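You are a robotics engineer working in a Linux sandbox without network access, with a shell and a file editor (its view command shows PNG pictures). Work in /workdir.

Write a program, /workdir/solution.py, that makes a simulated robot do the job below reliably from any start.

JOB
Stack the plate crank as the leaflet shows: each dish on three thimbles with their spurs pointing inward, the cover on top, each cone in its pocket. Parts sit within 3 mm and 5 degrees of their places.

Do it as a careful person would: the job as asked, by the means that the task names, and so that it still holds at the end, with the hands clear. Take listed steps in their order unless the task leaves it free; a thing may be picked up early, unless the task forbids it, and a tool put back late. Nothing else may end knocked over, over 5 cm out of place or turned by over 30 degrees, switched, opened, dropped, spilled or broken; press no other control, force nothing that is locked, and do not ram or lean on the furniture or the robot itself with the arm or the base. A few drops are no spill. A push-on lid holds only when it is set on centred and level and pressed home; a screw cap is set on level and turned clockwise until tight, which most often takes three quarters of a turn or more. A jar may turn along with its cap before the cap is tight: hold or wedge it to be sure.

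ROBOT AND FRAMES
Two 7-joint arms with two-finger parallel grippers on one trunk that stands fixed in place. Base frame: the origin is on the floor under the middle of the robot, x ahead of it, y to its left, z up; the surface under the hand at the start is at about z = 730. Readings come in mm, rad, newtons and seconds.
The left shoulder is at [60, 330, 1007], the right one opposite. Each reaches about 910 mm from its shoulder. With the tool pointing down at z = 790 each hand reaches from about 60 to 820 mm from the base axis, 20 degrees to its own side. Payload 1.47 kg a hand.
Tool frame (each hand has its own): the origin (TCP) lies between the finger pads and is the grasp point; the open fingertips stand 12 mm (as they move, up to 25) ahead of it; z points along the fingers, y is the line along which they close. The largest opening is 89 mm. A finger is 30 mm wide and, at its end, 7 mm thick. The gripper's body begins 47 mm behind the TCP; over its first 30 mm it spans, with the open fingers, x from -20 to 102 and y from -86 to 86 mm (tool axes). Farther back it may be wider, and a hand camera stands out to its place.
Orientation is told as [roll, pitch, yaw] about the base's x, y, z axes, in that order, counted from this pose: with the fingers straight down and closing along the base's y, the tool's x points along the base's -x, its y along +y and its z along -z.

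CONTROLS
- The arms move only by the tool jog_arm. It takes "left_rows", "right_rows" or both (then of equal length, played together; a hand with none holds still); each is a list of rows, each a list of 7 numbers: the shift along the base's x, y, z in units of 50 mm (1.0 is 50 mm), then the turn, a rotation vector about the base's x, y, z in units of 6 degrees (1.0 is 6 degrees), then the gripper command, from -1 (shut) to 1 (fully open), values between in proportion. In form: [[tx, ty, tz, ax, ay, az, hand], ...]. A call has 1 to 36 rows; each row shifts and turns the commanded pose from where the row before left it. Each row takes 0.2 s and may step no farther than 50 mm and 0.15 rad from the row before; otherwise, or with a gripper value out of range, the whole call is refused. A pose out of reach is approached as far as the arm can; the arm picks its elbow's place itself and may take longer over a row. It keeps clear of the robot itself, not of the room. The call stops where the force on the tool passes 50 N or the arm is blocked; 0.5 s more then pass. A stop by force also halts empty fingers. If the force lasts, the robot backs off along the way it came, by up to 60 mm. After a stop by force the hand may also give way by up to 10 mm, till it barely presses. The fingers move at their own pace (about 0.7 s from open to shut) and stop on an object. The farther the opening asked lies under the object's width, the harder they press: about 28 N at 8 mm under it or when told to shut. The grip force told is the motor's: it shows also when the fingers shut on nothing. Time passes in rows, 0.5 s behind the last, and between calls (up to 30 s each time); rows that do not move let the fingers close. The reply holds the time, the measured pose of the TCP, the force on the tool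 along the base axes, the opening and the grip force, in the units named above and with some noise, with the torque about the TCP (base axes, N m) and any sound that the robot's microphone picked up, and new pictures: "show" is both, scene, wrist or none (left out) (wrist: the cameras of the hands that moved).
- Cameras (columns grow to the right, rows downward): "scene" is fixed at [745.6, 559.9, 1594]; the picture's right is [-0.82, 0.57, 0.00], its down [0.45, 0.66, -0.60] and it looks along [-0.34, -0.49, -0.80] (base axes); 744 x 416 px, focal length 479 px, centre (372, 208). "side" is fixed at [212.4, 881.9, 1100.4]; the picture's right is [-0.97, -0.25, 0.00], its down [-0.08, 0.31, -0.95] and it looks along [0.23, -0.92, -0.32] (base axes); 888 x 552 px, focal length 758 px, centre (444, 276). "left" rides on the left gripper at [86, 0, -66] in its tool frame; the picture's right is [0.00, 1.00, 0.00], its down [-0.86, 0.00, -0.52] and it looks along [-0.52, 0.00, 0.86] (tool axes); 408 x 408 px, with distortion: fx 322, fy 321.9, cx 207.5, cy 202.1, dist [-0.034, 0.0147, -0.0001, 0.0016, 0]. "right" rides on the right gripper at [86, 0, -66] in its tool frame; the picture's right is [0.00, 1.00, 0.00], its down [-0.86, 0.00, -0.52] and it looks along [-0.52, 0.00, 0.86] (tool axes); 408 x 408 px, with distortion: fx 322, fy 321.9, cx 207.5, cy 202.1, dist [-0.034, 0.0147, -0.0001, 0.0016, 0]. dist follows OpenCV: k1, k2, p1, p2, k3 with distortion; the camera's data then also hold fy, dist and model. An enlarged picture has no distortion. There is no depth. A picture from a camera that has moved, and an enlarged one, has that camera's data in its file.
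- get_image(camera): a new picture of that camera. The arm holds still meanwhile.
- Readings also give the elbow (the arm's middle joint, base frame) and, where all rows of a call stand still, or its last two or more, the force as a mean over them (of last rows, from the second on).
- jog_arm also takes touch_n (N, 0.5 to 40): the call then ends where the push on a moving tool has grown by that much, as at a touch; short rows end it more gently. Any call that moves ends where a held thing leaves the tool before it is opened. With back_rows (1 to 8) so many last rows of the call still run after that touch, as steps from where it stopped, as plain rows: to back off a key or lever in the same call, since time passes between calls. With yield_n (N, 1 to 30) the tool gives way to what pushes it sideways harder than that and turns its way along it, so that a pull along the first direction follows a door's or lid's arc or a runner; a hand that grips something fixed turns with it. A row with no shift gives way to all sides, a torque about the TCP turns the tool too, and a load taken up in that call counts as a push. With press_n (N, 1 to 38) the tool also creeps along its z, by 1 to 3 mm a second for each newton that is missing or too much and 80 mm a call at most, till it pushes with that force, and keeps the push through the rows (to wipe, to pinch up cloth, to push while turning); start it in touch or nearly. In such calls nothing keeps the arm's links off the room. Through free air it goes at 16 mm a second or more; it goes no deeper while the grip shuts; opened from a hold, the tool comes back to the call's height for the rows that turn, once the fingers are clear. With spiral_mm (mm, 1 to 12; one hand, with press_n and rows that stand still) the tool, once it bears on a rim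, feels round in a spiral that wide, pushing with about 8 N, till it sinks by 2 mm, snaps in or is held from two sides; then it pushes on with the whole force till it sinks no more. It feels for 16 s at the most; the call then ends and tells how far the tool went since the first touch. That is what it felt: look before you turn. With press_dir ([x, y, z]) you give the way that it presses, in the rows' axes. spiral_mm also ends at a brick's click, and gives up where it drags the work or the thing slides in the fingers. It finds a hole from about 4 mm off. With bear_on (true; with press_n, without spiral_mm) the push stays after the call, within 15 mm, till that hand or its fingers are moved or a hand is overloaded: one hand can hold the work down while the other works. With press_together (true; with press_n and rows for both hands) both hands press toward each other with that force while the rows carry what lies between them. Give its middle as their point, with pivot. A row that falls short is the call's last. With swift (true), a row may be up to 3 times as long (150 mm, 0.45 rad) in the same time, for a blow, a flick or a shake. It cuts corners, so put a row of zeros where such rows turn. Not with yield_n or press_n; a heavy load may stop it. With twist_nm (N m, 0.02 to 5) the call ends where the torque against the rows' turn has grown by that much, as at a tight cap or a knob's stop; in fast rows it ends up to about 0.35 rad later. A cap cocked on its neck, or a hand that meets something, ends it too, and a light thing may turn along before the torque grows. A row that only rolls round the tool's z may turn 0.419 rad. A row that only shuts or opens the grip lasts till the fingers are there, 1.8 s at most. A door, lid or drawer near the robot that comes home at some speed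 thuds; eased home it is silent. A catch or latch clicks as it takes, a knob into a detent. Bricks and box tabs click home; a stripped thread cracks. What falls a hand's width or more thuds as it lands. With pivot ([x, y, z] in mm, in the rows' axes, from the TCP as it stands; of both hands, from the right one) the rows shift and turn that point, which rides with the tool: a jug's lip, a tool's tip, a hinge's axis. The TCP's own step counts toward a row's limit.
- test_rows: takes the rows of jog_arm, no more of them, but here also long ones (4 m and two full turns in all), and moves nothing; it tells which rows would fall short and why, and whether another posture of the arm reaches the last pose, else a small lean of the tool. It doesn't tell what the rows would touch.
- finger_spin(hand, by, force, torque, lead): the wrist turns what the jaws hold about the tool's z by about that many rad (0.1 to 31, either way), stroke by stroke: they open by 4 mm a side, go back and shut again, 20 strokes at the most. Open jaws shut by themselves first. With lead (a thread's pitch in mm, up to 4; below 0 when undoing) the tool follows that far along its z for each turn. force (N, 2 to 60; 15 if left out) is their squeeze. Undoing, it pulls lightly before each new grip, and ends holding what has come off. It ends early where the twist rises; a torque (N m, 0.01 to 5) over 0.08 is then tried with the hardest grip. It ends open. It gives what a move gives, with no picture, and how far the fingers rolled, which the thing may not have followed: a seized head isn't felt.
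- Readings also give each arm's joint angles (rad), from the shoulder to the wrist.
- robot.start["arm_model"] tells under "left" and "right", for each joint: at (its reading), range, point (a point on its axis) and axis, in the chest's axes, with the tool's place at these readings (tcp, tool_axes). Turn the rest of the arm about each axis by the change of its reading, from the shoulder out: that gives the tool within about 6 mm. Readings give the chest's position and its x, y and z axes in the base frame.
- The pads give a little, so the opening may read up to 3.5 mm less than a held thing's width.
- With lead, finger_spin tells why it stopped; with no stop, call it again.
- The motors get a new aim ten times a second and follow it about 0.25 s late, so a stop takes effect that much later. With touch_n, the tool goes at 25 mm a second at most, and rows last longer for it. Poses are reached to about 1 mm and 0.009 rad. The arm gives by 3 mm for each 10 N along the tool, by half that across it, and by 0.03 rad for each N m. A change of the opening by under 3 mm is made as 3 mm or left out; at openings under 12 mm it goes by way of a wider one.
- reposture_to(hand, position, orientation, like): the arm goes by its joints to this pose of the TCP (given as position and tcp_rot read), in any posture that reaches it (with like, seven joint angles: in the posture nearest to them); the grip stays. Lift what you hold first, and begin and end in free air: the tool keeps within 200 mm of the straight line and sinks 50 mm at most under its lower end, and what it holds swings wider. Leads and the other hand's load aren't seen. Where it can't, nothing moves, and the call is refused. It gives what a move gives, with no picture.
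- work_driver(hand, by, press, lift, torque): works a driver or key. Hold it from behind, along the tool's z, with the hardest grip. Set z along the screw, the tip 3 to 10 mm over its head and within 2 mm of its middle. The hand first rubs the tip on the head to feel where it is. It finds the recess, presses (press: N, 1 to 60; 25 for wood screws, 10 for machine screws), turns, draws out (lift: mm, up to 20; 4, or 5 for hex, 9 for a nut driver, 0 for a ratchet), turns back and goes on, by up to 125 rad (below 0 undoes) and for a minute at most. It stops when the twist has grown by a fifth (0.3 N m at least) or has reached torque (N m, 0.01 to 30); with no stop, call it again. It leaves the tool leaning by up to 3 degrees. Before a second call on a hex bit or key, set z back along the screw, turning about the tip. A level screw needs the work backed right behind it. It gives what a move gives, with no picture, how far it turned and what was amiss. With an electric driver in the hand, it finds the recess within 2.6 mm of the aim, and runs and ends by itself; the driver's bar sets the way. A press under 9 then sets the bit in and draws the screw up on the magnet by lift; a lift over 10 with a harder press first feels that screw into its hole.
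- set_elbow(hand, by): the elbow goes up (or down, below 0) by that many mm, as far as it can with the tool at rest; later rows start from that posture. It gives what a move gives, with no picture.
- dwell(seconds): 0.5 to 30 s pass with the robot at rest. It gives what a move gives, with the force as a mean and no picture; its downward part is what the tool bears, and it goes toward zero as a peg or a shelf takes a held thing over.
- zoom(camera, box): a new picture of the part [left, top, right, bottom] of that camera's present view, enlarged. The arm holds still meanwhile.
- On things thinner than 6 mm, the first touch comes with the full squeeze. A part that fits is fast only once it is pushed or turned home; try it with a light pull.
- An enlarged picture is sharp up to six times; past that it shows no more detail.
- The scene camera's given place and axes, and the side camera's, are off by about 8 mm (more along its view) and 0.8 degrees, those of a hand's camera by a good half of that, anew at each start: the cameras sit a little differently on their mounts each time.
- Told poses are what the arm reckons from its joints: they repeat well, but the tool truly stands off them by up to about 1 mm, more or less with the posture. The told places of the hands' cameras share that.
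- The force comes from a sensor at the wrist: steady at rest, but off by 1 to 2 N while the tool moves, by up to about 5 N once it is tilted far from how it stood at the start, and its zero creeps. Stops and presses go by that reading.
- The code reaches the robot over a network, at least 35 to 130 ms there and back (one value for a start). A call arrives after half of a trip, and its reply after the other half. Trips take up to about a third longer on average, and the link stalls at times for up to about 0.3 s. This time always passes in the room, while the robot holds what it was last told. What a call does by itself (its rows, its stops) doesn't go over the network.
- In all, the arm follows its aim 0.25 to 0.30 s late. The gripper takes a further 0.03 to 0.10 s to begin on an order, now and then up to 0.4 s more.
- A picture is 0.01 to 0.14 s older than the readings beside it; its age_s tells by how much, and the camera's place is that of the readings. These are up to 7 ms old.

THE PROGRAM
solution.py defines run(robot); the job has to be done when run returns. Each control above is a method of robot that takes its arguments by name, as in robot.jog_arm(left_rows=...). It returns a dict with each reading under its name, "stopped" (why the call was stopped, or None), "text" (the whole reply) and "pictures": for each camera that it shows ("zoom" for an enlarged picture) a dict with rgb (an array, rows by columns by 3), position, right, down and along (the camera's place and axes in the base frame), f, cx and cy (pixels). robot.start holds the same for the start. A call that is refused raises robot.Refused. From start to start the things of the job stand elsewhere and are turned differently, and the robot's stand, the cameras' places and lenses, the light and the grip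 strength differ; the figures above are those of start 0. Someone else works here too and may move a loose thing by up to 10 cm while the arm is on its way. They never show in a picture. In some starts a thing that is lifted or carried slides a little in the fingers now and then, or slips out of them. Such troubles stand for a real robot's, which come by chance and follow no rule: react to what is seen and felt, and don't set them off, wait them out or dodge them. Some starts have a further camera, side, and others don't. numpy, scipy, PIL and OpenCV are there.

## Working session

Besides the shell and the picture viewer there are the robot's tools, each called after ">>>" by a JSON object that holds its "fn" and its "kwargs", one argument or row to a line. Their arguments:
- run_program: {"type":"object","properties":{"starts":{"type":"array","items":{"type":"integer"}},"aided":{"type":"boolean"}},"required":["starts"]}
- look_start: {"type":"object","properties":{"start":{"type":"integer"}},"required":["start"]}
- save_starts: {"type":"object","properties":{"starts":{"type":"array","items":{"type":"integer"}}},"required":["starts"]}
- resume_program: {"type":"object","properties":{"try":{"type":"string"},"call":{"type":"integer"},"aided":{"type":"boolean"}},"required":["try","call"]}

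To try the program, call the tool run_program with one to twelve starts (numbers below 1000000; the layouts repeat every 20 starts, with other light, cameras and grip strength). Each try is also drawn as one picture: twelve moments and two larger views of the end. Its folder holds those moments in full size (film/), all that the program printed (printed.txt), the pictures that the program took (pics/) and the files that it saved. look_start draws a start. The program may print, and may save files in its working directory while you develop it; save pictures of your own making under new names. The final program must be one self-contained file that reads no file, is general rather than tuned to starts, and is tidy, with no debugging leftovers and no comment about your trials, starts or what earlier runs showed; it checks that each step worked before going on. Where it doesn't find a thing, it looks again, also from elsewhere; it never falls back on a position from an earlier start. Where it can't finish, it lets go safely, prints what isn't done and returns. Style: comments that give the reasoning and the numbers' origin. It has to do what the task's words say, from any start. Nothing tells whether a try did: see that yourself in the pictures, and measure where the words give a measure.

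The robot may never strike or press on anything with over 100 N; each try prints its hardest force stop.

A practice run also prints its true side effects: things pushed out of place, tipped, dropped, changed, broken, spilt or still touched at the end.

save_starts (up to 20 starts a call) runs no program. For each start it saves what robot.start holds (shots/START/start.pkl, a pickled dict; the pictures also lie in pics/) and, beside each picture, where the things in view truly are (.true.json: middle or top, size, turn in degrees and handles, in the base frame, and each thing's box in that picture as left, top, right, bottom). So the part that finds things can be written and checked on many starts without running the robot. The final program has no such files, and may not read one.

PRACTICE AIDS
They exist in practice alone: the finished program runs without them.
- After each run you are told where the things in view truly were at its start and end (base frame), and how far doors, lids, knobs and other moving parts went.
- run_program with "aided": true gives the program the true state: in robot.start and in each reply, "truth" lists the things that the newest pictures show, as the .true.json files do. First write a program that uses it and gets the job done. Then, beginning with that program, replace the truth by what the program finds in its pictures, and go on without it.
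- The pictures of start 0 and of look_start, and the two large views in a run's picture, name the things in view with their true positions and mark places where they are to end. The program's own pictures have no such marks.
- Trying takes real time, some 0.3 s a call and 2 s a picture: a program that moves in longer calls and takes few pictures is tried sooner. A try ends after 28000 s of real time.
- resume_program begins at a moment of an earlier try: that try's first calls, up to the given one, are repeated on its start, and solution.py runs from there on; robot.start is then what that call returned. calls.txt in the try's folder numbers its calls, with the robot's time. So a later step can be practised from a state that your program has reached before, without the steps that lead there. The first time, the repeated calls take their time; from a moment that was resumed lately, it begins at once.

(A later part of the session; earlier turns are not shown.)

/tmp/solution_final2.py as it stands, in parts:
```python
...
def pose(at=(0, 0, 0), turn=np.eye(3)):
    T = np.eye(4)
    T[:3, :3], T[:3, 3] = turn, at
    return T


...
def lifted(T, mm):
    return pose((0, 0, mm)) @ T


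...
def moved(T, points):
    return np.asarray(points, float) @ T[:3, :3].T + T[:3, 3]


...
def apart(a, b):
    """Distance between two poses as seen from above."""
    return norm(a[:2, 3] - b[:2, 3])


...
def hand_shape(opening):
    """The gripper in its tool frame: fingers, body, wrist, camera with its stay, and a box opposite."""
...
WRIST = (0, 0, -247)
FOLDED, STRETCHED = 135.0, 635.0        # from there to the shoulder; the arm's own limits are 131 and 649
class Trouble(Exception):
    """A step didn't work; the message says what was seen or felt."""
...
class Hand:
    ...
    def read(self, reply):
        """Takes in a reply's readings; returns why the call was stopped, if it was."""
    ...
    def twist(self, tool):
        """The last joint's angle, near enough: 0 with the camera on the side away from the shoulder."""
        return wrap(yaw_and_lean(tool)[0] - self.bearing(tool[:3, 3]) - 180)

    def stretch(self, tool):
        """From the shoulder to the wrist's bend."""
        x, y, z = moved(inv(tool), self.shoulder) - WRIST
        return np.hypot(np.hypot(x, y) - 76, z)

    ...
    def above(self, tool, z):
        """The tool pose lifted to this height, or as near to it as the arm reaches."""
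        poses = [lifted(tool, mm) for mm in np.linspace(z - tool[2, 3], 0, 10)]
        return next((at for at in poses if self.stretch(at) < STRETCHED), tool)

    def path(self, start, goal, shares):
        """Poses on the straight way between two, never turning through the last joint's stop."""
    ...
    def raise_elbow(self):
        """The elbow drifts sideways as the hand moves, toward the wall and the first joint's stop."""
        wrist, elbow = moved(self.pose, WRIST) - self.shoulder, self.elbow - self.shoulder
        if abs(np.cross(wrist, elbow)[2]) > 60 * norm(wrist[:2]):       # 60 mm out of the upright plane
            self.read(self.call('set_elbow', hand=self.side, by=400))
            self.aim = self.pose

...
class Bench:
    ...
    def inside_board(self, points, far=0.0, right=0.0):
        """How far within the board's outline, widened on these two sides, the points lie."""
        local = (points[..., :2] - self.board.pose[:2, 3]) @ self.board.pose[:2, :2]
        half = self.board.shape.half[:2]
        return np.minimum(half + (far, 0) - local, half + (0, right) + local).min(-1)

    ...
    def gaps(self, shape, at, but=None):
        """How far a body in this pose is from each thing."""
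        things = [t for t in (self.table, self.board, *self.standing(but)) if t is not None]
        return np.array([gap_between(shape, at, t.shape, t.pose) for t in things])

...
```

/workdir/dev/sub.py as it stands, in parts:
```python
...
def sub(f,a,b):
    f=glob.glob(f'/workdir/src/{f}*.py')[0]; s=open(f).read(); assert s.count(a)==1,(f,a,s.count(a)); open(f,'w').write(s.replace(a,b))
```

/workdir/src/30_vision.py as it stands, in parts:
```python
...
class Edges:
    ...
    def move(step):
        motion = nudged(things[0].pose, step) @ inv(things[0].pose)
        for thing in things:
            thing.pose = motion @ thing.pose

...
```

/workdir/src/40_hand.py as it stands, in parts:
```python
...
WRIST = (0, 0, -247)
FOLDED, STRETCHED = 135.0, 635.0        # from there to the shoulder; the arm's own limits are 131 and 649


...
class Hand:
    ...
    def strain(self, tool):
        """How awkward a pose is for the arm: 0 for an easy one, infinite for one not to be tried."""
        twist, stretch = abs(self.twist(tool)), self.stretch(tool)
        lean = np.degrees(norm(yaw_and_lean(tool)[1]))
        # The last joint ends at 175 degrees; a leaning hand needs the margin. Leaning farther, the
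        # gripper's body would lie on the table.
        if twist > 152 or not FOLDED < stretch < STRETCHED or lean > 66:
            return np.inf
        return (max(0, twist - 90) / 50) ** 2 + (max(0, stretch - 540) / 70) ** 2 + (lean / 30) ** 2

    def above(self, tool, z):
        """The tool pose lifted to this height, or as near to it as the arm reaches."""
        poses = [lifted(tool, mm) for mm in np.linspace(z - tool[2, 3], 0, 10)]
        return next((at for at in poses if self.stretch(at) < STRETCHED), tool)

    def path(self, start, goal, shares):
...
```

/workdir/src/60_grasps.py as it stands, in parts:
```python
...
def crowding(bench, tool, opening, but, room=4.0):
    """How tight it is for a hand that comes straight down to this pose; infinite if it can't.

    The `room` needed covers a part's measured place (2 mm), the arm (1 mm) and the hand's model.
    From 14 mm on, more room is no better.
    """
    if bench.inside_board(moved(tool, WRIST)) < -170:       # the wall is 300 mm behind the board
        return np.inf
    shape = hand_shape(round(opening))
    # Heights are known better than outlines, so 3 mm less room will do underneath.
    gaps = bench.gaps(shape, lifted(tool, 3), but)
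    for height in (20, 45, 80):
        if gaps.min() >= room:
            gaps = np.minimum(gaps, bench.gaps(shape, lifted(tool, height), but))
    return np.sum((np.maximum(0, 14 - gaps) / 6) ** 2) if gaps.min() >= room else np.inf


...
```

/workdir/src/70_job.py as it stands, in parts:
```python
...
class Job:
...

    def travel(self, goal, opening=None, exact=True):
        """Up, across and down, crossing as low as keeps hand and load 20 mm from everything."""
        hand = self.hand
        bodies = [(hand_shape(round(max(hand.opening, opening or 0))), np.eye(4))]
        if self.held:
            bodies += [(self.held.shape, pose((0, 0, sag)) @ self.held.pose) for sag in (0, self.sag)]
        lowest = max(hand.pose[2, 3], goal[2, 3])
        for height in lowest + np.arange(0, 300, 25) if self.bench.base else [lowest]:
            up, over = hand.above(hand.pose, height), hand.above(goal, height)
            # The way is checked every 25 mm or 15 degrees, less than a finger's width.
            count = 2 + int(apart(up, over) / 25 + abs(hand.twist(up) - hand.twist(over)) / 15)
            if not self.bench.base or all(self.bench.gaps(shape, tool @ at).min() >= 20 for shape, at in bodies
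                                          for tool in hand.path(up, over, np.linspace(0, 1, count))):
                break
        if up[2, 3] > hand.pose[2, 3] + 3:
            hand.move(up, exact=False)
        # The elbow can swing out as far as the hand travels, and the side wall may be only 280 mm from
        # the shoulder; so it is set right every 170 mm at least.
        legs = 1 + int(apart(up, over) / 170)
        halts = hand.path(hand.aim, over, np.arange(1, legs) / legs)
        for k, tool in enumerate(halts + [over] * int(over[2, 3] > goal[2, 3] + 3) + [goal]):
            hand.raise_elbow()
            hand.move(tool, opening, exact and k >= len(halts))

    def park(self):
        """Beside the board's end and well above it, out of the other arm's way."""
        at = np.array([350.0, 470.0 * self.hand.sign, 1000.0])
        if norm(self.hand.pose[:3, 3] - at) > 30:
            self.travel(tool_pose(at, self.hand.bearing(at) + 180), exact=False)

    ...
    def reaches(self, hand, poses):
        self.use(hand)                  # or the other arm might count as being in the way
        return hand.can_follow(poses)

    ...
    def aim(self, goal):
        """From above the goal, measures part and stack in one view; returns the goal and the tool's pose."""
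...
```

```bash
cd /workdir && cat src/50_bench.py && sed -n 275,315p src/70_job.py
```

```text
# ----------------------------------------------------------------------------------------------
# What lies where
# ----------------------------------------------------------------------------------------------

DISHES = ('blue', 'green', 'pink', 'white')     # from the bottom up, as in the leaflet's steps
CONES = ('orange', 'yellow', 'purple')          # from left to right, seen from the rack's side
WORK_AREA = (170, 820), (-700, 560)             # the part of the table that the hands can reach
BEHIND_BOARD = (500, 1050), (-450, 350)         # from the board's middle to the wall
SMALL = ('thimble', 'cone')                     # the parts that can fall over

# How to search for each kind: the cell's size (mm), the yaws to try, how many the kit has, their
# colours, and the share of matched edges above which a find is sure. That share lies between what
# clutter gives and what the part does; it is lowest for a cone, which its colour gives away.
Search = collections.namedtuple('Search', 'cell yaws count colours share')
SEARCHES = {'dish': Search(2.5, [0], 4, DISHES, 0.4),
            'cover': Search(2.5, range(0, 120, 5), 1, (), 0.3),
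            'cone': Search(1.5, range(0, 360, 15), 3, CONES, 0.15),
            'thimble': Search(1.5, range(0, 360, 15), 12, (), 0.27)}


def area_round(point):
    """As far as a part is moved by someone else, or rolls after a fall, plus its own half width."""
    return [(middle - 150, middle + 150) for middle in point[:2]]


def colour_of(thing, views):
    """The nearest of the colours that this kind comes in, or None if it looks like none of them."""
    patch = moved(thing.pose, ring(25, 5) if thing.kind == 'dish' else ring(3, 15))     # its floor, or its core
    tints = np.vstack([view.tint(patch[None])[0][view.shows(patch)] for view in views])
    if not len(tints):
        return None
    off = {colour: off_colour(np.median(tints, axis=0), colour) for colour in SEARCHES[thing.kind].colours}
    return min(off, key=off.get) if min(off.values()) < 1.5 else None


def rightly_coloured(thing, views):
    """Edges alone can mislead: an empty pocket has much the same ones as a cone's foot."""
    return not thing.colour or colour_of(thing, views) == thing.colour


def find_one(kind, views, area, yaws, level, reach):
    """The best match for a large thing that lies level, and the share of its edges that are matched.

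    Any such thing shows well over 500 mm of edge; a match with less is scaled down.
    """
    found = []
    for at in Plan(views, *area, 4.0).search(kind, UPRIGHT, yaws, 3, level):
        thing = Thing(kind, at)
        share, length = fit([thing], views, doubt(reach, 0.05, 0.02, 3), reach=reach)
        found.append((share * min(1, length / 500), thing))
    return max(found, key=lambda pair: pair[0], default=(0, None))


class Bench:
    """The things on the table."""

    def __init__(self):
        self.table = Thing('table', flat(z=TABLE_Z))
        self.board = self.leaflet = self.base = None
        self.stacked = {}               # for each step that is done, its part
        self.loose = []
        self.mirages = []               # parts that seemed to show from afar, but not from close by
        self.bad_spots = []             # where a part couldn't be set down

    @property
    def stack(self):
        return [self.base, *self.stacked.values()]

    def standing(self, but=None):
        """All that stands on the table and the board, and may hide a part."""
        return [t for t in (self.leaflet, *self.stack, *self.loose) if t is not None and t is not but]

    def move_stack(self, base_pose):
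        """The base is now known to be here, and all that is on it has gone along."""
        motion = base_pose @ inv(self.base.pose)
        for thing in self.stack + [t for t in self.loose if t.raised]:
            thing.pose = motion @ thing.pose

    def inside_board(self, points, far=0.0, right=0.0):
        """How far within the board's outline, widened on these two sides, the points lie."""
        local = (points[..., :2] - self.board.pose[:2, 3]) @ self.board.pose[:2, :2]
        half = self.board.shape.half[:2]
        return np.minimum(half + (far, 0) - local, half + (0, right) + local).min(-1)

    def level(self, points):
        """No part is under 12 mm wide, so one whose middle is this near to the board stands on it."""
        return np.where(self.inside_board(points) > -5, BOARD_Z, TABLE_Z)

    def settle(self, thing):
        """Lays a part level where it has to be so; returns how well its pose is then known."""
        yaw = 0.01 if thing.kind == 'dish' else 8       # half the search's step; a dish's yaw doesn't show
        spot, within = thing.spot, self.inside_board(thing.corners)
        if thing.raised:
            return doubt(2, 1, 2, yaw)
        overhangs = within.min() < -15 and within.max() > 0
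        if tilt_of(spot) > 4 or overhangs and not (thing.kind in SMALL and thing.rest is UPRIGHT):
            return doubt(3, 3, 4, yaw)      # it leans on something, or may tip over the board's edge
        thing.pose = flat(*spot[:2, 3], self.level(spot[:3, 3]), yaw_of(spot)) @ thing.rest
        return doubt(3, 0.7, 0.3, yaw)

    def gaps(self, shape, at, but=None):
        """How far a body in this pose is from each thing."""
        things = [t for t in (self.table, self.board, *self.standing(but)) if t is not None]
        return np.array([gap_between(shape, at, t.shape, t.pose) for t in things])

    def ground(self, plan, on_floors):
        """For each cell of the plan, the height on which a part would rest there; nan where none can."""
        # The table ends 45 mm before the board and 70 mm left of it, and goes on along the other sides.
        heights = np.where(self.inside_board(plan.grid, 115, 115) > -35, self.level(plan.grid), np.nan)
        for thing in filter(None, [self.leaflet] + [t for t in self.standing() if t.kind in FLOORS]):
            outline = np.rint((thing.corners[:, :2] - plan.grid[0, 0]) / plan.cell).astype(np.int32)
            floor = thing.pose[2, 3] + FLOORS.get(thing.kind, np.nan) if on_floors else np.nan
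            cv2.fillConvexPoly(heights, cv2.convexHull(outline), floor)
        return heights

    def take_stock(self, views, area, fallen=True, leniency=1.0):
        """Finds the loose parts in this area afresh; the large ones first, as they rule out the rest.

        With a `leniency` under 1 it also lists doubtful finds, which a close look will settle.
        """
        (x0, x1), (y0, y1) = area
        former = [t for t in self.loose if x0 < t.pose[0, 3] < x1 and y0 < t.pose[1, 3] < y1]
        self.loose = [t for t in self.loose if t not in former]
        plans = {}
        for kind, how in SEARCHES.items():
            known = [t for t in self.standing() if t.kind == kind and (t.sure or t.colour)]
            missing, colours = how.count - len(known), set(how.colours) - {t.colour for t in known}
            if missing <= 0:
                continue
            if how.cell not in plans:
                plans[how.cell] = Plan(views, (x0 - 50, x1 + 50), (y0 - 50, y1 + 50), how.cell)
            plan = plans[how.cell]
            ground = self.ground(plan, fallen)
            if kind == 'cone':
                ground[~plan.tinted(BOARD_Z + 8, colours)] = np.nan
            # Twice as many poses as parts, and some more, since clutter may outdo a part in the rough search.
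            count = 2 * missing + 8
            hunches = [Thing(kind, at) for rest in (RESTS[kind] if fallen else [UPRIGHT])
                       for at in plan.search(kind, rest, how.yaws, count, ground)]
            if fallen:
                hunches += self.propped(kind, colours, plan, count, ground) + [t for t in former if t.kind == kind]
            found = [(self.weigh(thing, views), thing) for thing in hunches if not self.overlaps(thing)]
            for share, thing in sorted(found, key=lambda pair: -pair[0]):
                thing.colour, thing.sure = colour_of(thing, views) if how.colours else None, share > how.share
                if (missing and share > leniency * how.share and not self.overlaps(thing)
                        and (thing.colour in colours or not how.colours)):
                    self.loose.append(thing)
                    colours.discard(thing.colour)
                    missing -= 1

    def propped(self, kind, colours, plan, count, ground):
        """Hunches for a part that is more or less upright on top of others, at any height up to the stack's.

        Each is fitted from level and from six slants of 17 degrees, about what a thimble under
        one side of a dish gives, and what a thimble that is cocked on its peg has.
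        """
        top = max(t.corners[:, 2].max() for t in self.stack)
        heights = [np.where(np.isnan(ground), np.nan, z) for z in np.arange(BOARD_Z + 8, top + 8, 8)]
        things = [Thing(kind, at) for at in plan.search(kind, UPRIGHT, SEARCHES[kind].yaws, count, *heights)]
        things = [t for t in things if not colours or colour_of(t, plan.views) in colours]
        slants = [np.eye(3)] + [turn_by(about('z', a) @ (0.3, 0, 0)) for a in range(0, 360, 60)]
        for thing in things:
            guesses = [pose(thing.middle, slant) @ pose(-thing.middle) @ thing.pose for slant in slants]
            best_fit(thing, guesses, plan.views, doubt(4, 6, 8, 6), self.near(thing), 8)
        # Nothing hangs in mid air: past the table and the board, the gaps are those to other things.
        return [t for t in things if t.raised and self.gaps(t.shape, t.pose)[2:].min() < 3]

    def near(self, thing):
        """The things that may hide it from above."""
        return [t for t in self.standing() if apart(t.pose, thing.pose) < 150]

    def weigh(self, thing, views):
        """Fits a roughly found part; returns how well it matches, marked down for each mirage there."""
        rest, near = thing.rest, self.near(thing)
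        fit([thing], views, self.settle(thing), near, 2.5 * SEARCHES[thing.kind].cell)
        doubted = sum(t.rest is rest and norm(t.middle - thing.middle) < 12 for t in self.mirages)
        return evenly_matched(thing, views, near) * 0.6 ** doubted

    def overlaps(self, thing):
        """Whether it would be inside another thing, by more than a rough find is off.

        A part that is found twice has its edges on the other's faces rather than inside them, so
        their axes are compared as well, at half height; two real parts are 12 mm apart at least.
        """
        core = thing.shape.middle * UP
        return any(gap_between(thing.shape, thing.pose, t.shape, t.pose) < -2.5
                   or t.kind == thing.kind and norm(moved(t.pose, core) - moved(thing.pose, core)) < 12
                   for t in self.standing(thing))

    def uncovered(self, thing):
        """Whether nothing stands above its axis, nor above where a thimble has its spur."""
        points, eye = moved(thing.pose, [(0, 0, SPUR_TOP), (20, 0, SPUR_TOP)]), thing.middle + 1000 * UP
        return not any(t.shape.hides(moved(inv(t.pose), points), moved(inv(t.pose), eye)).any()
                       for t in self.standing(thing))

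    def strays(self):
        """The loose parts that lie on the stack or on each other, from the top down."""
        return sorted((t for t in self.loose if t.raised), key=lambda t: -t.spot[2, 3])

    def free_spots(self, thing, near):
        """Level poses on the board, 70 mm apart, where a hand has room round this part; the nearest first."""
        spots = moved(self.board.pose, [(x, y, 0) for x in range(-125, 126, 25) for y in range(-400, 401, 25)])
        spots = spots[self.inside_board(spots) > thing.shape.half[:2].max() + 10]
        # 50 mm round the part suit any grasp and 10 mm a few. By the stack, the wrist needs room too.
        room = np.min([norm(spots[:, None, :2] - t.corners[::3, :2], axis=2).min(1) - 45 * (t is self.base)
                       for t in self.standing(thing)], axis=0) - thing.shape.half[:2].max()
        room[norm(spots[:, :2] - self.base.middle[:2], axis=1) < 150] = -100
        chosen = []
        for k in np.argsort(norm(spots[:, :2] - near[:2], axis=1) + 10 * np.maximum(0, 50 - room)):
            if room[k] > 10 and all(norm((spots[k] - other)[:2]) > 70 for other in chosen + self.bad_spots):
                chosen.append(spots[k])
        return [flat(x, y, BOARD_Z) for x, y, _ in chosen]


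    def reaches(self, hand, poses):
        self.use(hand)                  # or the other arm might count as being in the way
        return hand.can_follow(poses)

    def plan(self, thing, goals, placing, check_reach=True):
        """The best move to one of the goals, or None. Changing hands takes time, so it costs a little."""
        hands = [(0.0 if hand is self.hand else 0.7, hand) for hand in (self.right, self.left)]
        offered = PLACING[thing.kind] + ([] if placing else MAKESHIFT[thing.kind])
        return choose_move(self.bench, hands, thing, offered, goals, self.shunned, check_reach and self.reaches)

    def plan_stop(self, thing, goals):
        """A move that stands the part up in a free spot, or else lays it so that this can be done next.

        From there it has to get on to one of the goals, if there are any.
        """
        between = (thing.pose[:3, 3] + self.bench.base.pose[:3, 3]) / 2
        self.bench.loose.remove(thing)
        try:
            spots = self.bench.free_spots(thing, between)
            rests = [UPRIGHT] if thing.rest is UPRIGHT else [UPRIGHT, thing.rest]
            for rest, spot in itertools.product(rests, spots):
                turned = [spot @ flat(yaw=yaw) for yaw in range(0, 360, 30)]
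                move = self.plan(thing, [(0, at @ rest) for at in turned], False, not goals)
                if not move:
                    continue
                if not goals:
                    return move
                # Each way of turning it there costs what the move from there on would.
                onward = goals if rest is UPRIGHT else [(0, at) for at in turned]
                moves = [(self.plan(thing.at(at @ rest), onward, rest is UPRIGHT, False), at @ rest) for at in turned]
                move = self.plan(thing, [(move.cost, stop) for move, stop in moves if move], False)
                if move and self.plan(thing.at(move.goal), onward, rest is UPRIGHT):
                    return move
        finally:
            self.bench.loose.append(thing)
        return None

    def choose(self, parts, goals):
        """The first part that the hands can take, the move, and whether it ends in the part's place."""
        for thing in parts:
```

```bash
cd /workdir && cat src/00_head.py src/10_geometry.py src/20_models.py; cat build.sh dev/sub.py /tmp/h3.py
```

```text
"""Stacks the plate crank in the order of its leaflet: four tiers of three thimbles and a dish,
then the cover, then the three cones.

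First each hand sweeps its side of the table with its own camera, and ties that camera and its
fingertips to the crank's base. Things are found by matching the edges of solid models with the
edges in the pictures. Then each step goes like this:

1. Choose a hand and a grasp that have room both where the part lies and where it goes. If there
   is none, or the part has fallen over, first stand it in a free spot.
2. Measure the part again from close by, as someone may have moved it, and pick it up.
3. Above its place, measure the part in the fingers and the stack in one picture. The errors of
   arm and camera are then the same for both, and drop out.
4. Lower it till it rests, let go, and check in another picture that it sits within the limits.

A step that fails is tried again, by preference with another grasp. After each mishap, and once
more at the end, the stack is looked over: what has fallen onto it is taken off, and what has been
knocked is set anew.

Lengths are in mm and angles in degrees, except in rotation vectors. Poses are 4 x 4 matrices in
the robot's frame unless another is named; "the base" always means the crank's base plate.
"""

import collections
import functools
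import itertools

import cv2
import numpy as np
from numpy.linalg import inv, norm
from scipy.fft import fft2, ifft2
from scipy.optimize import least_squares
from scipy.spatial import ConvexHull
from scipy.spatial.transform import Rotation


# ----------------------------------------------------------------------------------------------
# Poses and solid shapes
# ----------------------------------------------------------------------------------------------

def pose(at=(0, 0, 0), turn=np.eye(3)):
    T = np.eye(4)
    T[:3, :3], T[:3, 3] = turn, at
    return T


def turn_by(vector):
    return cv2.Rodrigues(np.asarray(vector, float))[0]


def nudged(T, step):
    """T shifted by step[:3] and turned about its own origin by step[3:], both in the outer axes."""
    return pose(T[:3, 3] + step[:3], turn_by(step[3:]) @ T[:3, :3])


def step_between(a, b):
    """The step that nudges pose a into pose b."""
    return np.r_[b[:3, 3] - a[:3, 3], turn_of(b[:3, :3] @ a[:3, :3].T)]


def lifted(T, mm):
    return pose((0, 0, mm)) @ T


def turn_of(matrix):
    return Rotation.from_matrix(matrix[:3, :3]).as_rotvec()


def about(axis, degrees):
    return turn_by(np.eye(3)['xyz'.index(axis)] * np.radians(degrees))


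def flat(x=0.0, y=0.0, z=0.0, yaw=0.0):
    """A level pose."""
    return pose((x, y, z), about('z', yaw))


def moved(T, points):
    return np.asarray(points, float) @ T[:3, :3].T + T[:3, 3]


def heading(vector):
    return np.degrees(np.arctan2(vector[1], vector[0]))


def yaw_of(T):
    return heading(T[:2, 0])


def tilt_of(T):
    return np.degrees(np.arccos(np.clip(T[2, 2], -1, 1)))


def wrap(degrees, period=360):
    return (degrees + period / 2) % period - period / 2


def apart(a, b):
    """Distance between two poses as seen from above."""
    return norm(a[:2, 3] - b[:2, 3])


def doubt(across, height, tilt, yaw):
    """How far a pose may be off along and about the x, y and z axes, from mm and degrees."""
    return np.r_[across, across, height, np.radians([tilt, tilt, yaw])]


def alike(a, b, limits):
    """Whether two poses differ by less than these limits (see doubt)."""
    return bool(np.all(np.abs(step_between(a, b)) < limits))


def ring(radius, z, x=0.0, y=0.0):
    """Corners of a circle, enough of them to keep the chords within 0.05 mm of it."""
    angle = np.linspace(0, 2 * np.pi, 72 if radius > 20 else 36 if radius > 6 else 24, endpoint=False)
    return np.c_[x + radius * np.cos(angle), y + radius * np.sin(angle), np.full(len(angle), z)]


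def lathe(profile, x=0.0, y=0.0):
    """A convex solid of revolution from (radius, z) pairs."""
    unit = ring(profile[0][0], 0) / profile[0][0]
    return np.vstack([unit * r + (x, y, z) for r, z in profile])


def mirrored(half, z):
    """A polygon at height z from its (x, y) corners on one side of the x axis."""
    return np.array([(x, y, z) for x, y in half] + [(x, -y, z) for x, y in half[::-1]], float)


def block(xs, ys, zs):
    return np.array(list(itertools.product(xs, ys, zs)), float)


FAR = 25.0      # a wider gap changes no decision, so it isn't worked out


class Shape:
    """A rigid body: convex solids, plus rims (polygons drawn on a face, such as a hole's mouth).

    It keeps sample points every `step` mm along all edges, to be matched with pictures, and the
    solids' planes, to tell what it hides and how near things come to it. A `hollow` is a shape
    that is cut out of it, where other things have room.
    """

    def __init__(self, solids, rims=(), step=2.0, hollow=None):
        self.hollow = hollow
        edges, planes = [], []
        for corners in solids:
            hull = ConvexHull(corners)
            planes.append(np.unique(hull.equations.round(4), axis=0))
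            for face, others in enumerate(hull.neighbors):
                for k, other in enumerate(others):
                    n1, n2 = hull.equations[[face, other], :3]
                    if other > face and n1 @ n2 < 0.9998:
                        # Facets that meet at under 1 degree are one face; at under 20, a round one.
                        edges.append((*corners[np.delete(hull.simplices[face], k)], n1, n2, n1 @ n2 > 0.94))
        for corners, normal in rims:
            edges += [(a, b, normal, normal, False) for a, b in zip(corners, np.roll(corners, 1, axis=0))]
        rows = []
        for a, b, n1, n2, smooth in edges:
            length = norm(b - a)
            count = max(1, round(length / step))
            rows += [(*(a + (b - a) * (i + 0.5) / count), *((b - a) / length), *n1, *n2, smooth, length / count)
                     for i in range(count)]
        self.planes = np.vstack(planes)
        self.first = np.cumsum([0] + [len(p) for p in planes[:-1]])
        self.corners = np.vstack(solids)
        self.middle = (self.corners.min(0) + self.corners.max(0)) / 2
        self.half = self.corners.max(0) - self.middle
        self.radius = norm(self.corners - self.middle, axis=1).max()
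        # Where two solids join flush, the seam is no edge: 0.1 mm past it the face just goes on.
        rows = np.array(rows)
        points, n1, n2 = rows[:, :3], 0.1 * rows[:, 6:9], 0.1 * rows[:, 9:12]
        seam = ((np.minimum(self.depths(points + n1 - n2), self.depths(points + n2 - n1)) < -0.05)
                & (self.depths(points + n1 + n2) > 0))
        rows = rows[~seam]
        self.points, self.tangents, self.n1, self.n2 = np.split(rows[:, :12], 4, axis=1)
        self.smooth, self.lengths = rows[:, 12] > 0, rows[:, 13]

    def depths(self, points):
        """How far each point lies outside the body (a lower bound; below 0 inside it)."""
        outside = np.maximum.reduceat(points @ self.planes[:, :3].T + self.planes[:, 3], self.first, 1).min(1)
        return np.maximum(outside, -self.hollow.depths(points)) if self.hollow else outside

    def hides(self, points, eye):
        """Which of the points the body hides from the eye (all in the body's frame)."""
        hidden = np.zeros(len(points), bool)
        rays = eye - points
        nearest = np.clip(np.sum((self.middle - points) * rays, 1) / np.sum(rays * rays, 1), 0, 1)
        near = norm(points + nearest[:, None] * rays - self.middle, axis=1) < self.radius
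        if near.any():
            # The solids are shrunk by 0.1 mm so that no edge is hidden by its own faces.
            start = points[near] @ self.planes[:, :3].T + self.planes[:, 3] + 0.1
            end = self.planes[:, :3] @ eye + self.planes[:, 3] + 0.1
            # A ray is inside a convex solid from the last plane it enters to the first it leaves.
            cross = start / (start - end + 1e-9)
            enter = np.where(start > 0, np.where(end > 0, 2.0, cross), 0.0)
            leave = np.where((start <= 0) & (end > 0), cross, 1.0)
            hidden[near] = (np.maximum.reduceat(enter, self.first, 1)
                            < np.minimum.reduceat(leave, self.first, 1)).any(1)
        return hidden

    def seen_from(self, eye):
        """Indices of the edge samples that show from the eye: creases, and round faces' outlines."""
        rays = eye - self.points
        front1, front2 = np.sum(rays * self.n1, 1) > 0, np.sum(rays * self.n2, 1) > 0
        shown = np.flatnonzero(np.where(self.smooth, front1 != front2, front1 | front2))
        return shown[~self.hides(self.points[shown], eye)]

    def gap(self, points):
        """The least distance of the points from the body."""
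        near = points[(np.abs(points - self.middle) < self.half + FAR).all(1)]
        return min(FAR, self.depths(near).min()) if len(near) else FAR


def gap_between(a, at_a, b, at_b):
    """Two convex solids that overlap have an edge of one inside the other: try both ways."""
    if norm(moved(at_a, a.middle) - moved(at_b, b.middle)) > a.radius + b.radius + FAR:
        return FAR
    a_in_b = inv(at_b) @ at_a
    return min(b.gap(moved(a_in_b, a.points)), a.gap(moved(inv(a_in_b), b.points)))


# ----------------------------------------------------------------------------------------------
# The kit and the hand. Sizes are measured in close pictures of them; each part's origin is on
# its underside. Small chamfers are left out, as the edge that shows is their outer one.
# ----------------------------------------------------------------------------------------------

UP = np.array([0.0, 0.0, 1.0])
TABLE_Z, BOARD_Z = 730.0, 742.0     # the parts lie on a 12 mm board on the table
PLATE_TOP = 16.0                    # of the base: the first thimbles and the cones stand here
TIER = 30.0                         # a thimble's height without its peg
SPUR_TOP = 9.0                      # a dish rests this high above its thimbles' undersides
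FLOORS = {'base': PLATE_TOP, 'dish': 4.5}       # on which a small part may land
# In the base's frame, whose origin is under the stack's middle and whose +x points to the rack:
COLUMNS = [about('z', a) @ (58.0, 0, 0) for a in (60, 180, 300)]
POCKETS = [(85.0, y, 0.0) for y in (-44, 0, 44)]


def base_shape():
    """A six-sided plate with three pegs for the thimbles, and a rack with three pockets."""
    outline = [(108.2, 80), (31, 90), (-79, 30)]
    solids = [np.vstack([mirrored(outline, 0), mirrored(outline, 14.4)])]
    solids += [lathe([(5.4, PLATE_TOP), (5.4, 21.1), (4.1, 25)], x, y) for x, y, _ in COLUMNS]
    # The rack: a bar before and behind the pockets, and the walls between them.
    heights = (PLATE_TOP, 21.7)
    solids += [block(xs, (-66.2, 66.2), heights) for xs in ((67.8, 76.6), (93.3, 102.2))]
    front = [-66.2] + [y + side * 11.5 for _, y, _ in POCKETS for side in (-1, 1)] + [66.2]
    back = [-66.2] + [y + side * 6.3 for _, y, _ in POCKETS for side in (-1, 1)] + [66.2]
    solids += [np.vstack([block([93.3], front[k:k + 2], heights), block([76.6], back[k:k + 2], heights)])
               for k in (0, 2, 4, 6)]
    return Shape(solids, step=3)


def sockets(points):
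    """Room for a peg at each of these points."""
    return Shape([lathe([(6.3, -10), (6.3, 10)], x, y) for x, y, _ in points], step=60)


def thimble_shape():
    """A drum with a socket below, a peg on top and a spur that points along +x."""
    spur = np.vstack([block([9.6], (-5.5, 5.5), (0.2, SPUR_TOP)), block([29], (-3.05, 3.05), (6, SPUR_TOP))])
    return Shape([lathe([(11, 0), (11, 29)]), lathe([(5.6, TIER), (5.6, 35.5), (4, 39)]), spur],
                 hollow=sockets([(0, 0, 0)]))


def dish_shape():
    """Round, with a 5 mm wall."""
    inside = Shape([lathe([(36, FLOORS['dish']), (40, 8.5), (40, 60)])], step=60)
    return Shape([lathe([(41.3, 0), (45, 3.7), (45, 16.5)])], [(ring(40.1, 16.5), UP)], step=4, hollow=inside)


def cover_shape():
    """A knob, and three arms that end in eyes for the top thimbles' pegs."""
    solids = [lathe([(13.5, 0), (12, 25)])]
    for x, y, _ in COLUMNS:
        arm = moved(flat(yaw=heading((x, y))), block((8, 48), (-8, 8), (0, 7.2)))
        solids += [lathe([(13, 0), (13, 8)], x, y), arm]
    return Shape(solids, [(ring(6.3, 8, x, y), UP) for x, y, _ in COLUMNS], step=3, hollow=sockets(COLUMNS))


def cone_shape():
    """A trapezoid foot, its wide side toward +x, under a leaning three-sided spire."""
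    foot = [(8, 11), (-8, 6)]
    spire = [(-6.3, 0, 15.5), (5.6, 7.05, 15.5), (5.6, -7.05, 15.5), (-1.7, 5.65, 57), (1.5, 7.7, 57), (1.5, 3.6, 57)]
    return Shape([np.vstack([mirrored(foot, 0), mirrored(foot, 15.5)]), np.array(spire)])


def leaflet_shape():
    """An A3 sheet on a stand, leaning back at 60 degrees; the origin is under its lower edge."""
    sheet = moved(pose((0, 0, 6), about('y', -60)), block((0, 297), (-210, 210), [0]))
    return Shape([np.vstack([sheet, sheet * (1, 1, 0)])], step=8)


def fingertips(opening):
    """How far the tips stand ahead of the TCP: the fingers swing back from 25 to 12 mm as they open."""
    return np.interp(opening, (24, 40, 65, 89), (25, 24.3, 20.5, 12))


def finger_solids(opening):
    """Each finger's pad, the rib behind it, and its inner and outer link, in the tool frame."""
    inner, tip, knuckle = opening / 2, fingertips(opening), 54 + 0.37 * opening
    root, bend = tip - 44, np.interp(opening, (0, 31, 89), (-39, -44, -66))
    one = [block((-15.5, 15.5), (inner, inner + 6.5), (root, tip)),
           block((-9, 9), (inner + 6.5, inner + 13), (root, tip - 10)),
           np.vstack([block((-14, 14), (inner + 1, inner + 13), [root]), block((-14, 14), (15, 42), [-47])]),
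           np.vstack([block((-6.5, 6.5), [inner + 13], [root + 2]), block((-6.5, 6.5), [knuckle], (bend, bend - 8)),
                      block((-6.5, 6.5), [45], (-47, bend - 28))])]
    return one + [corners * (1, -1, 1) for corners in one]


@functools.lru_cache(None)
def hand_shape(opening):
    """The gripper in its tool frame: fingers, body, wrist, camera with its stay, and a box opposite."""
    return Shape(finger_solids(opening) + [
        np.vstack([block((-22, 22), (-51, 51), [-47]), block((-37, 37), (-47, 47), [-150])]),
        block((-55, 55), (-55, 55), (-300, -150)),
        np.vstack([block((74, 108), (-16, 16), (-100, -60)), block([36], (-16, 16), (-128, -116))]),
        block((-56, -32), (-17, 17), (-118, -78))], step=4)


SHAPES = {'base': base_shape(), 'thimble': thimble_shape(), 'dish': dish_shape(), 'cover': cover_shape(),
          'cone': cone_shape(), 'leaflet': leaflet_shape(),
          'table': Shape([block((100, 1000), (-900, 900), (-30, 0))], step=500),
          'board': Shape([block((-170, 170), (-440, 440), (0, BOARD_Z - TABLE_Z))], step=5)}


def on_its_side(kind, azimuth):
    """A part that has fallen over toward this side of itself: its axis along +x, its middle over the origin."""
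    down = about('z', azimuth)[:, 0]
    turn = np.array([UP, np.cross(UP, down), -down])
    return pose((-SHAPES[kind].middle[2], 0, (SHAPES[kind].corners @ down).max()), turn)


# The ways in which a part can rest on a flat top; the angles follow from the sizes above. A thimble
# rolls till its spur touches, and a cone lies on any of the four sides of its foot.
UPRIGHT = np.eye(4)
RESTS = {'dish': [UPRIGHT], 'cover': [UPRIGHT],
         'thimble': [UPRIGHT] + [on_its_side('thimble', azimuth) for azimuth in (73.8, -73.8)],
         'cone': [UPRIGHT] + [on_its_side('cone', azimuth) for azimuth in (0, 180, 107.4, -107.4)]}


class Thing:
    """A part or a piece of furniture, and where it is believed to be."""

    def __init__(self, kind, at, colour=None):
        self.kind, self.shape, self.pose, self.colour = kind, SHAPES[kind], at, colour
        self.sure = True                # that it is there at all

    def __str__(self):
        return f'{self.colour} {self.kind}' if self.colour else self.kind

    def at(self, elsewhere):
        """A copy in another pose."""
        return Thing(self.kind, elsewhere, self.colour)

    @property
    def middle(self):
        return moved(self.pose, self.shape.middle)

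    @property
    def corners(self):
        return moved(self.pose, self.shape.corners)

    @property
    def rest(self):
        """The way of resting that is nearest to its pose."""
        return max(RESTS[self.kind], key=lambda rest: rest[2, :3] @ self.pose[2, :3])

    @property
    def spot(self):
        """Where it rests; level, unless it leans on something."""
        return self.pose @ inv(self.rest)

    @property
    def raised(self):
        """Whether it rests on another part; the lowest such place, a dish's floor, is 4.5 mm high."""
        return self.spot[2, 3] > BOARD_Z + 3

#!/bin/bash
cd /workdir; if [ "$1" = final ]; then cat src/*.py > solution.py; else cat src/*.py dev/debug.py $1 > solution.py; fi
python3 -c "import solution" && (python3 -m pyflakes solution.py 2>/dev/null | head -5; wc -l solution.py)
import glob
def sub(f,a,b):
    f=glob.glob(f'/workdir/src/{f}*.py')[0]; s=open(f).read(); assert s.count(a)==1,(f,a,s.count(a)); open(f,'w').write(s.replace(a,b))

_run2=run
class _Fresh:
    def __init__(s,r):
        s._r=r; s.Refused=r.Refused
        s.start=dict(r.jog_arm(right_rows=[[0]*6+[1]],left_rows=[[0]*6+[1]],show='wrist')); s.start['arm_model']={'left': {'point': [[60.0, 330.0, 0.0], [60.0, 330.0, 0.0], [30.0, 355.6, 290.3], [75.8, 330.8, 297.2], [379.6, 162.9, 243.7], [379.6, 162.9, 243.7], [445.7, 125.8, 146.6]]}, 'right': {'point': [[60.0, -330.0, 0.0], [60.0, -330.0, 0.0], [30.1, -489.4, 244.0], [72.6, -466.1, 264.4], [353.8, -259.9, 305.3], [353.8, -259.9, 305.3], [411.0, -210.2, 208.2]]}}
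    def __getattr__(s,n): return getattr(s._r,n)
def run(robot): _run2(_Fresh(robot))
```

```bash
cd /workdir && ls runs | tail -8 && ls runs/046* && cat runs/046*/printed.txt | cut -c1-220 | head -80; cat dev/debug.py
```

```text
044_start144
044_start145
044_start146
044_start147
044_start148
044_start149
045_start149
046_start149
calls.txt
debug.pkl
debug.txt
film
film.png
pics
printed.txt
solution.py
[530] Trying again: the yellow cone isn't where it was seen.
[536] The cover has to be set anew.
[602] Trying again: the cover isn't where it was seen.
[611] The white dish has to be set anew.
[660] Trying again: the fingers met something 12 mm above the white dish.
[670] The pink dish has to be set anew.
[670] The thimble has to be set anew.
[670] The thimble has to be set anew.
[670] The thimble has to be set anew.
[700] The green dish has to be set anew.
[700] The thimble has to be set anew.
[700] The thimble has to be set anew.
[700] The thimble has to be set anew.
[729] The thimble has to be set anew.
[729] The thimble has to be set anew.
[729] The thimble has to be set anew.
[769] Trying again: the hands have no way to take the thimble.
[783] Trying again: the hands have no way to take the thimble.
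[798] Trying again: the hands have no way to take the thimble.
[812] Trying again: the hands have no way to take the thimble.
[827] Trying again: the hands have no way to take the thimble.
[842] Trying again: the hands have no way to take the thimble.
[856] Trying again: the hands have no way to take the thimble.
[871] Trying again: the hands have no way to take the thimble.
[885] Trying again: the hands have no way to take the thimble.
[885] Stopping: too many tries have failed. Not done: thimble, thimble, thimble, green dish, thimble, thimble, thimble, pink dish, thimble, thimble, thimble, white dish, cover, yellow cone, purple cone

# ======== development hooks ========
import pickle, sys, time, builtins
_ARMS=[]; _LOG=[]; _VIEWS=[]; _T=[0.0]; _TRUTH=[None]; _N=[0]; _OUT=[]
def _d(*a): _OUT.append(f'[{_N[0]} {_T[0]:.0f}s] '+' '.join(str(x) for x in a))
_print=print
def print(*a): _print(f'[{_N[0]}]',*a); _d('!!',*a)
def _ps(T): return f'({T[0,3]:.1f},{T[1,3]:.1f},{T[2,3]:.1f}) y{yaw_of(T):.1f} t{tilt_of(T):.1f}'
def _st(s): return f'd({s[0]:.1f},{s[1]:.1f},{s[2]:.1f}|'+','.join(f'{a:.1f}' for a in np.degrees(s[3:]))+')'
class _Robot:
    def __init__(s,r): s._r=r; s.start=r.start; s.Refused=r.Refused
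    def __getattr__(s,n):
        f=getattr(s._r,n)
        def g(**k):
            r=f(**k); _N[0]+=1; _T[0]=r.get('time_s',_T[0])
            if r.get('truth'): _TRUTH[0]=r['truth']
            if 'right_elbow' in r: _ARMS.append([_N[0],n=='set_elbow']+[x for h in('left','right') for x in [*r[h+'_position'],*r[h+'_elbow'],*np.degrees(r[h+'_joint angles'])]])
            if r.get('stopped') and 'spiral_mm' not in k and ('touch_n' not in k or 'touch' not in r['stopped']): _d('STOP',r['stopped'],[(r[h+'_position'],r[h+'_opening']) for h in('left','right') if h+'_rows' in k])
            if 'spiral_mm' in k: _d('SPIRAL',r['text'][r['text'].find('right_elbow'):].replace('\n',' ')[35:400])
            for key in r:
                if 'sound' in key or 'heard' in key: _d('SOUND',key,r[key])
                if 'fall short' in key: _d('short',str(r[key])[:170])
            return r
        return g
def _wrap(cls,name,after):
    f=getattr(cls,name) if cls else globals()[name]
    def g(*a,**k):
        t=time.process_time(); r=f(*a,**k); after(r,time.process_time()-t,*a,**k); return r
    setattr(cls,name,g) if cls else globals().__setitem__(name,g)
def _look(v,t,h,*a,**k):
    v.n=len(_VIEWS); _VIEWS.append(dict(call=_N[0],f=v.f,centre=v.centre,told_tool=v.told_tool,opening=h.opening,side=h.side,mount=h.mount,told_mount=h.told_mount,offset=h.offset,cast=h.cast,truth=_TRUTH[0]))
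_wrap(Hand,'look',_look)
def _bf(r,t,thing,starts,views,spread,others,*a,**k):
    who=sys._getframe(2).f_code.co_name; _d(' ',who,f'v{views[0].n}',thing,f'q{r:.2f}',_ps(thing.pose),_st(np.kron(np.eye(2),(a[1] if len(a)>1 else np.eye(3)).T)@step_between(starts[0],thing.pose)),f'n{len(starts)}')
    _LOG.append((who,views[0].n,r,[(thing.kind,thing.pose)],[(o.kind,o.pose) for o in others],starts[0]))
_wrap(None,'best_fit',_bf)
_fit=fit
def fit(things,views,spread,others=(),*a,**k):
    p=things[0].pose; r=_fit(things,views,spread,others,*a,**k); who=sys._getframe(1).f_code.co_name
    if who in('measure_stack','calibrate','<genexpr>','find_one','weigh'):
        if who in('measure_stack','calibrate') or who=='find_one' and r[0]>.45: _d(' ',who,f'v{views[0].n}',things[0],f'q{r[0]:.2f} L{r[1]:.0f}',_ps(things[0].pose),_st(step_between(p,things[0].pose)))
        if who=='measure_stack': _LOG.append((who,views[0].n,r[0],[(o.kind,o.pose) for o in things],[(o.kind,o.pose) for o in others],p))
    return r
_wrap(Hand,'feel',lambda r,t,h,goal,n,s,**k:_d('  feel',r,_st(step_between(goal,h.pose)),h.force,h.opening))
_wrap(Hand,'fingers',lambda r,t,h,o:_d('  fingers',o,h.opening,h.force))
def _plan(m,t,job,thing,goals,placing,chk=True):
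    if not chk: return
    if m: _d('plan',thing,_ps(thing.pose),m.hand.side,f'cost {m.cost:.1f} to {_ps(m.goal)} L{np.degrees(norm(yaw_and_lean(m.start@m.grasp.tool)[1])):.0f}/{np.degrees(norm(yaw_and_lean(m.goal@m.grasp.tool)[1])):.0f} w{m.grasp.width} az{wrap(yaw_and_lean(m.grasp.tool)[0]-180):.0f} lean{np.degrees(np.arcsin(m.grasp.tool[2,0])):.0f} at{m.grasp.tool[:3,3].round()} tw {m.hand.twist(m.start@m.grasp.tool):.0f}/{m.hand.twist(m.goal@m.grasp.tool):.0f} {t:.1f}s')
    else: _d('plan',thing,_ps(thing.pose),'NONE',f'{t:.1f}s')
_wrap(Job,'plan',_plan)
_wrap(Bench,'take_stock',lambda r,t,b,*a,**k:_d('stock',f'{t:.0f}s',', '.join(f'{x} {x.pose[:3,3].round()}'+(f' t{tilt_of(x.pose):.0f}' if tilt_of(x.pose)>2 else '') for x in b.loose)))
_JOB=[]
_wrap(Job,'__init__',lambda r,t,j,*a:_JOB.append(j))
_run=run
def run(robot):
    try: _run(_Robot(robot))
    finally:
        j=_JOB[0]; open('debug.txt','w').write('\n'.join(_OUT)+'\n')
        pickle.dump(dict(arms=_ARMS,log=_LOG,views=_VIEWS,things=[(t.kind,t.colour,t.pose) for t in [j.bench.board]+j.bench.standing() if t]),open('debug.pkl','wb'))
_wrap(Hand,'press_down',lambda r,t,h,n,s:_d('  press',s.round(1),h.pose[:3,3].round(1),h.force,h.opening))
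def _ease(r,t,j,tool,u):
    _d('  eased',j.held,_st(step_between(tool,j.hand.pose)))
_wrap(Job,'ease_in',_ease)
```

```bash
cd /workdir && cat > /tmp/p1.py <<'EOF'
exec(open('dev/sub.py').read())
sub('40', """FOLDED, STRETCHED = 135.0, 635.0        # from there to the shoulder; the arm's own limits are 131 and 649
""", """FOLDED, STRETCHED = 135.0, 645.0        # from there to the shoulder; the arm's own limits are 131 and 649
""")
sub('40', """        # The last joint ends at 175 degrees; a leaning hand needs the margin. Leaning farther, the
        # gripper's body would lie on the table.
        if twist > 152 or not FOLDED < stretch < STRETCHED or lean > 66:
""", """        # The last joint ends at 175 degrees; a leaning hand needs the margin. Lifting by 100 mm takes
        # 12 mm more reach. Leaning farther, the gripper's body would lie on the table.
        if twist > 152 or not FOLDED < stretch < STRETCHED - 12 or lean > 66:
""")
sub('40', """        poses = [lifted(tool, mm) for mm in np.linspace(z - tool[2, 3], 0, 10)]
        return next((at for at in poses if self.stretch(at) < STRETCHED), tool)
""", """        poses = [lifted(tool, mm) for mm in np.arange(z - tool[2, 3], -1, -10)]
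        return next((at for at in poses if self.stretch(at) < STRETCHED), poses[0])
""")
s=open('src/70_job.py').read()
a=s.index("    def travel(self, goal"); b=s.index("    def park(self):")
new='''    def has_room(self, way, opening, room):
        """Whether hand and load keep this far from everything, going straight from pose to pose."""
        hand = self.hand
        bodies = [(hand_shape(round(max(hand.opening, opening or 0))), np.eye(4))]
        if self.held:
            bodies += [(self.held.shape, pose((0, 0, sag)) @ self.held.pose) for sag in (0, self.sag)]
        for a, b in zip(way, way[1:]):
            # Every 25 mm or 15 degrees, less than a finger's width.
            count = 2 + int(norm((b - a)[:3, 3]) / 25 + abs(hand.twist(a) - hand.twist(b)) / 15)
            if any(self.bench.gaps(shape, tool @ at).min() < room
                   for tool in hand.path(a, b, np.linspace(0, 1, count)) for shape, at in bodies):
                return False
        return True

    def travel(self, goal, opening=None, exact=True):
        """Up, across and down, crossing as low as leaves 20 mm of room, or else as high as the arm reaches."""
        hand = self.hand
        # The elbow can swing out as far as the hand travels, and the side wall may be only 280 mm from
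        # the shoulder; so the hand halts every 170 mm at least to set it right.
        line = hand.path(hand.aim, goal, np.linspace(0, 1, 2 + int(apart(hand.aim, goal) / 170)))
        for height in max(hand.aim[2, 3], goal[2, 3]) + np.arange(0, 300, 25):
            way = [hand.above(tool, height) for tool in line]
            if self.has_room(way, opening, 20):
                break
        if way[0][2, 3] > hand.aim[2, 3] + 3:
            hand.move(way[0], exact=False)
        for k in range(1, len(way)):
            hand.raise_elbow()
            # Counted from where the hand truly is, as it may have fallen short of the last halt.
            if not self.has_room([hand.pose, *way[k:]], opening, 5):
                raise Trouble(f'the {hand.side} hand has no clear way')
            hand.move(way[k], opening, exact and way[k] is way[-1])
        if way[-1][2, 3] > goal[2, 3] + 0.1:
            hand.raise_elbow()
            hand.move(goal, opening, exact)

'''
open('src/70_job.py','w').write(s[:a]+new+s[b:])
sub('60', """    if bench.inside_board(moved(tool, WRIST)) < -170:       # the wall is 300 mm behind the board
        return np.inf
""", """    # The wrist's bend stands out 120 mm from the hand's model; the wall is 300 mm behind the board.
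    wrist = moved(tool, WRIST)
    if bench.inside_board(wrist) < -170 or any(norm(t.corners - wrist, axis=1).min() < 120 for t in bench.stack):
        return np.inf
""")
EOF
python3 /tmp/p1.py && sed -n '/def has_room/,/def park/p' src/70_job.py
```

```text
    def has_room(self, way, opening, room):
        """Whether hand and load keep this far from everything, going straight from pose to pose."""
        hand = self.hand
        bodies = [(hand_shape(round(max(hand.opening, opening or 0))), np.eye(4))]
        if self.held:
            bodies += [(self.held.shape, pose((0, 0, sag)) @ self.held.pose) for sag in (0, self.sag)]
        for a, b in zip(way, way[1:]):
            # Every 25 mm or 15 degrees, less than a finger's width.
            count = 2 + int(norm((b - a)[:3, 3]) / 25 + abs(hand.twist(a) - hand.twist(b)) / 15)
            if any(self.bench.gaps(shape, tool @ at).min() < room
                   for tool in hand.path(a, b, np.linspace(0, 1, count)) for shape, at in bodies):
                return False
        return True

    def travel(self, goal, opening=None, exact=True):
        """Up, across and down, crossing as low as leaves 20 mm of room, or else as high as the arm reaches."""
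        hand = self.hand
        # The elbow can swing out as far as the hand travels, and the side wall may be only 280 mm from
        # the shoulder; so the hand halts every 170 mm at least to set it right.
        line = hand.path(hand.aim, goal, np.linspace(0, 1, 2 + int(apart(hand.aim, goal) / 170)))
        for height in max(hand.aim[2, 3], goal[2, 3]) + np.arange(0, 300, 25):
            way = [hand.above(tool, height) for tool in line]
            if self.has_room(way, opening, 20):
                break
        if way[0][2, 3] > hand.aim[2, 3] + 3:
            hand.move(way[0], exact=False)
        for k in range(1, len(way)):
            hand.raise_elbow()
            # Counted from where the hand truly is, as it may have fallen short of the last halt.
            if not self.has_room([hand.pose, *way[k:]], opening, 5):
                raise Trouble(f'the {hand.side} hand has no clear way')
            hand.move(way[k], opening, exact and way[k] is way[-1])
        if way[-1][2, 3] > goal[2, 3] + 0.1:
            hand.raise_elbow()
            hand.move(goal, opening, exact)

    def park(self):
```

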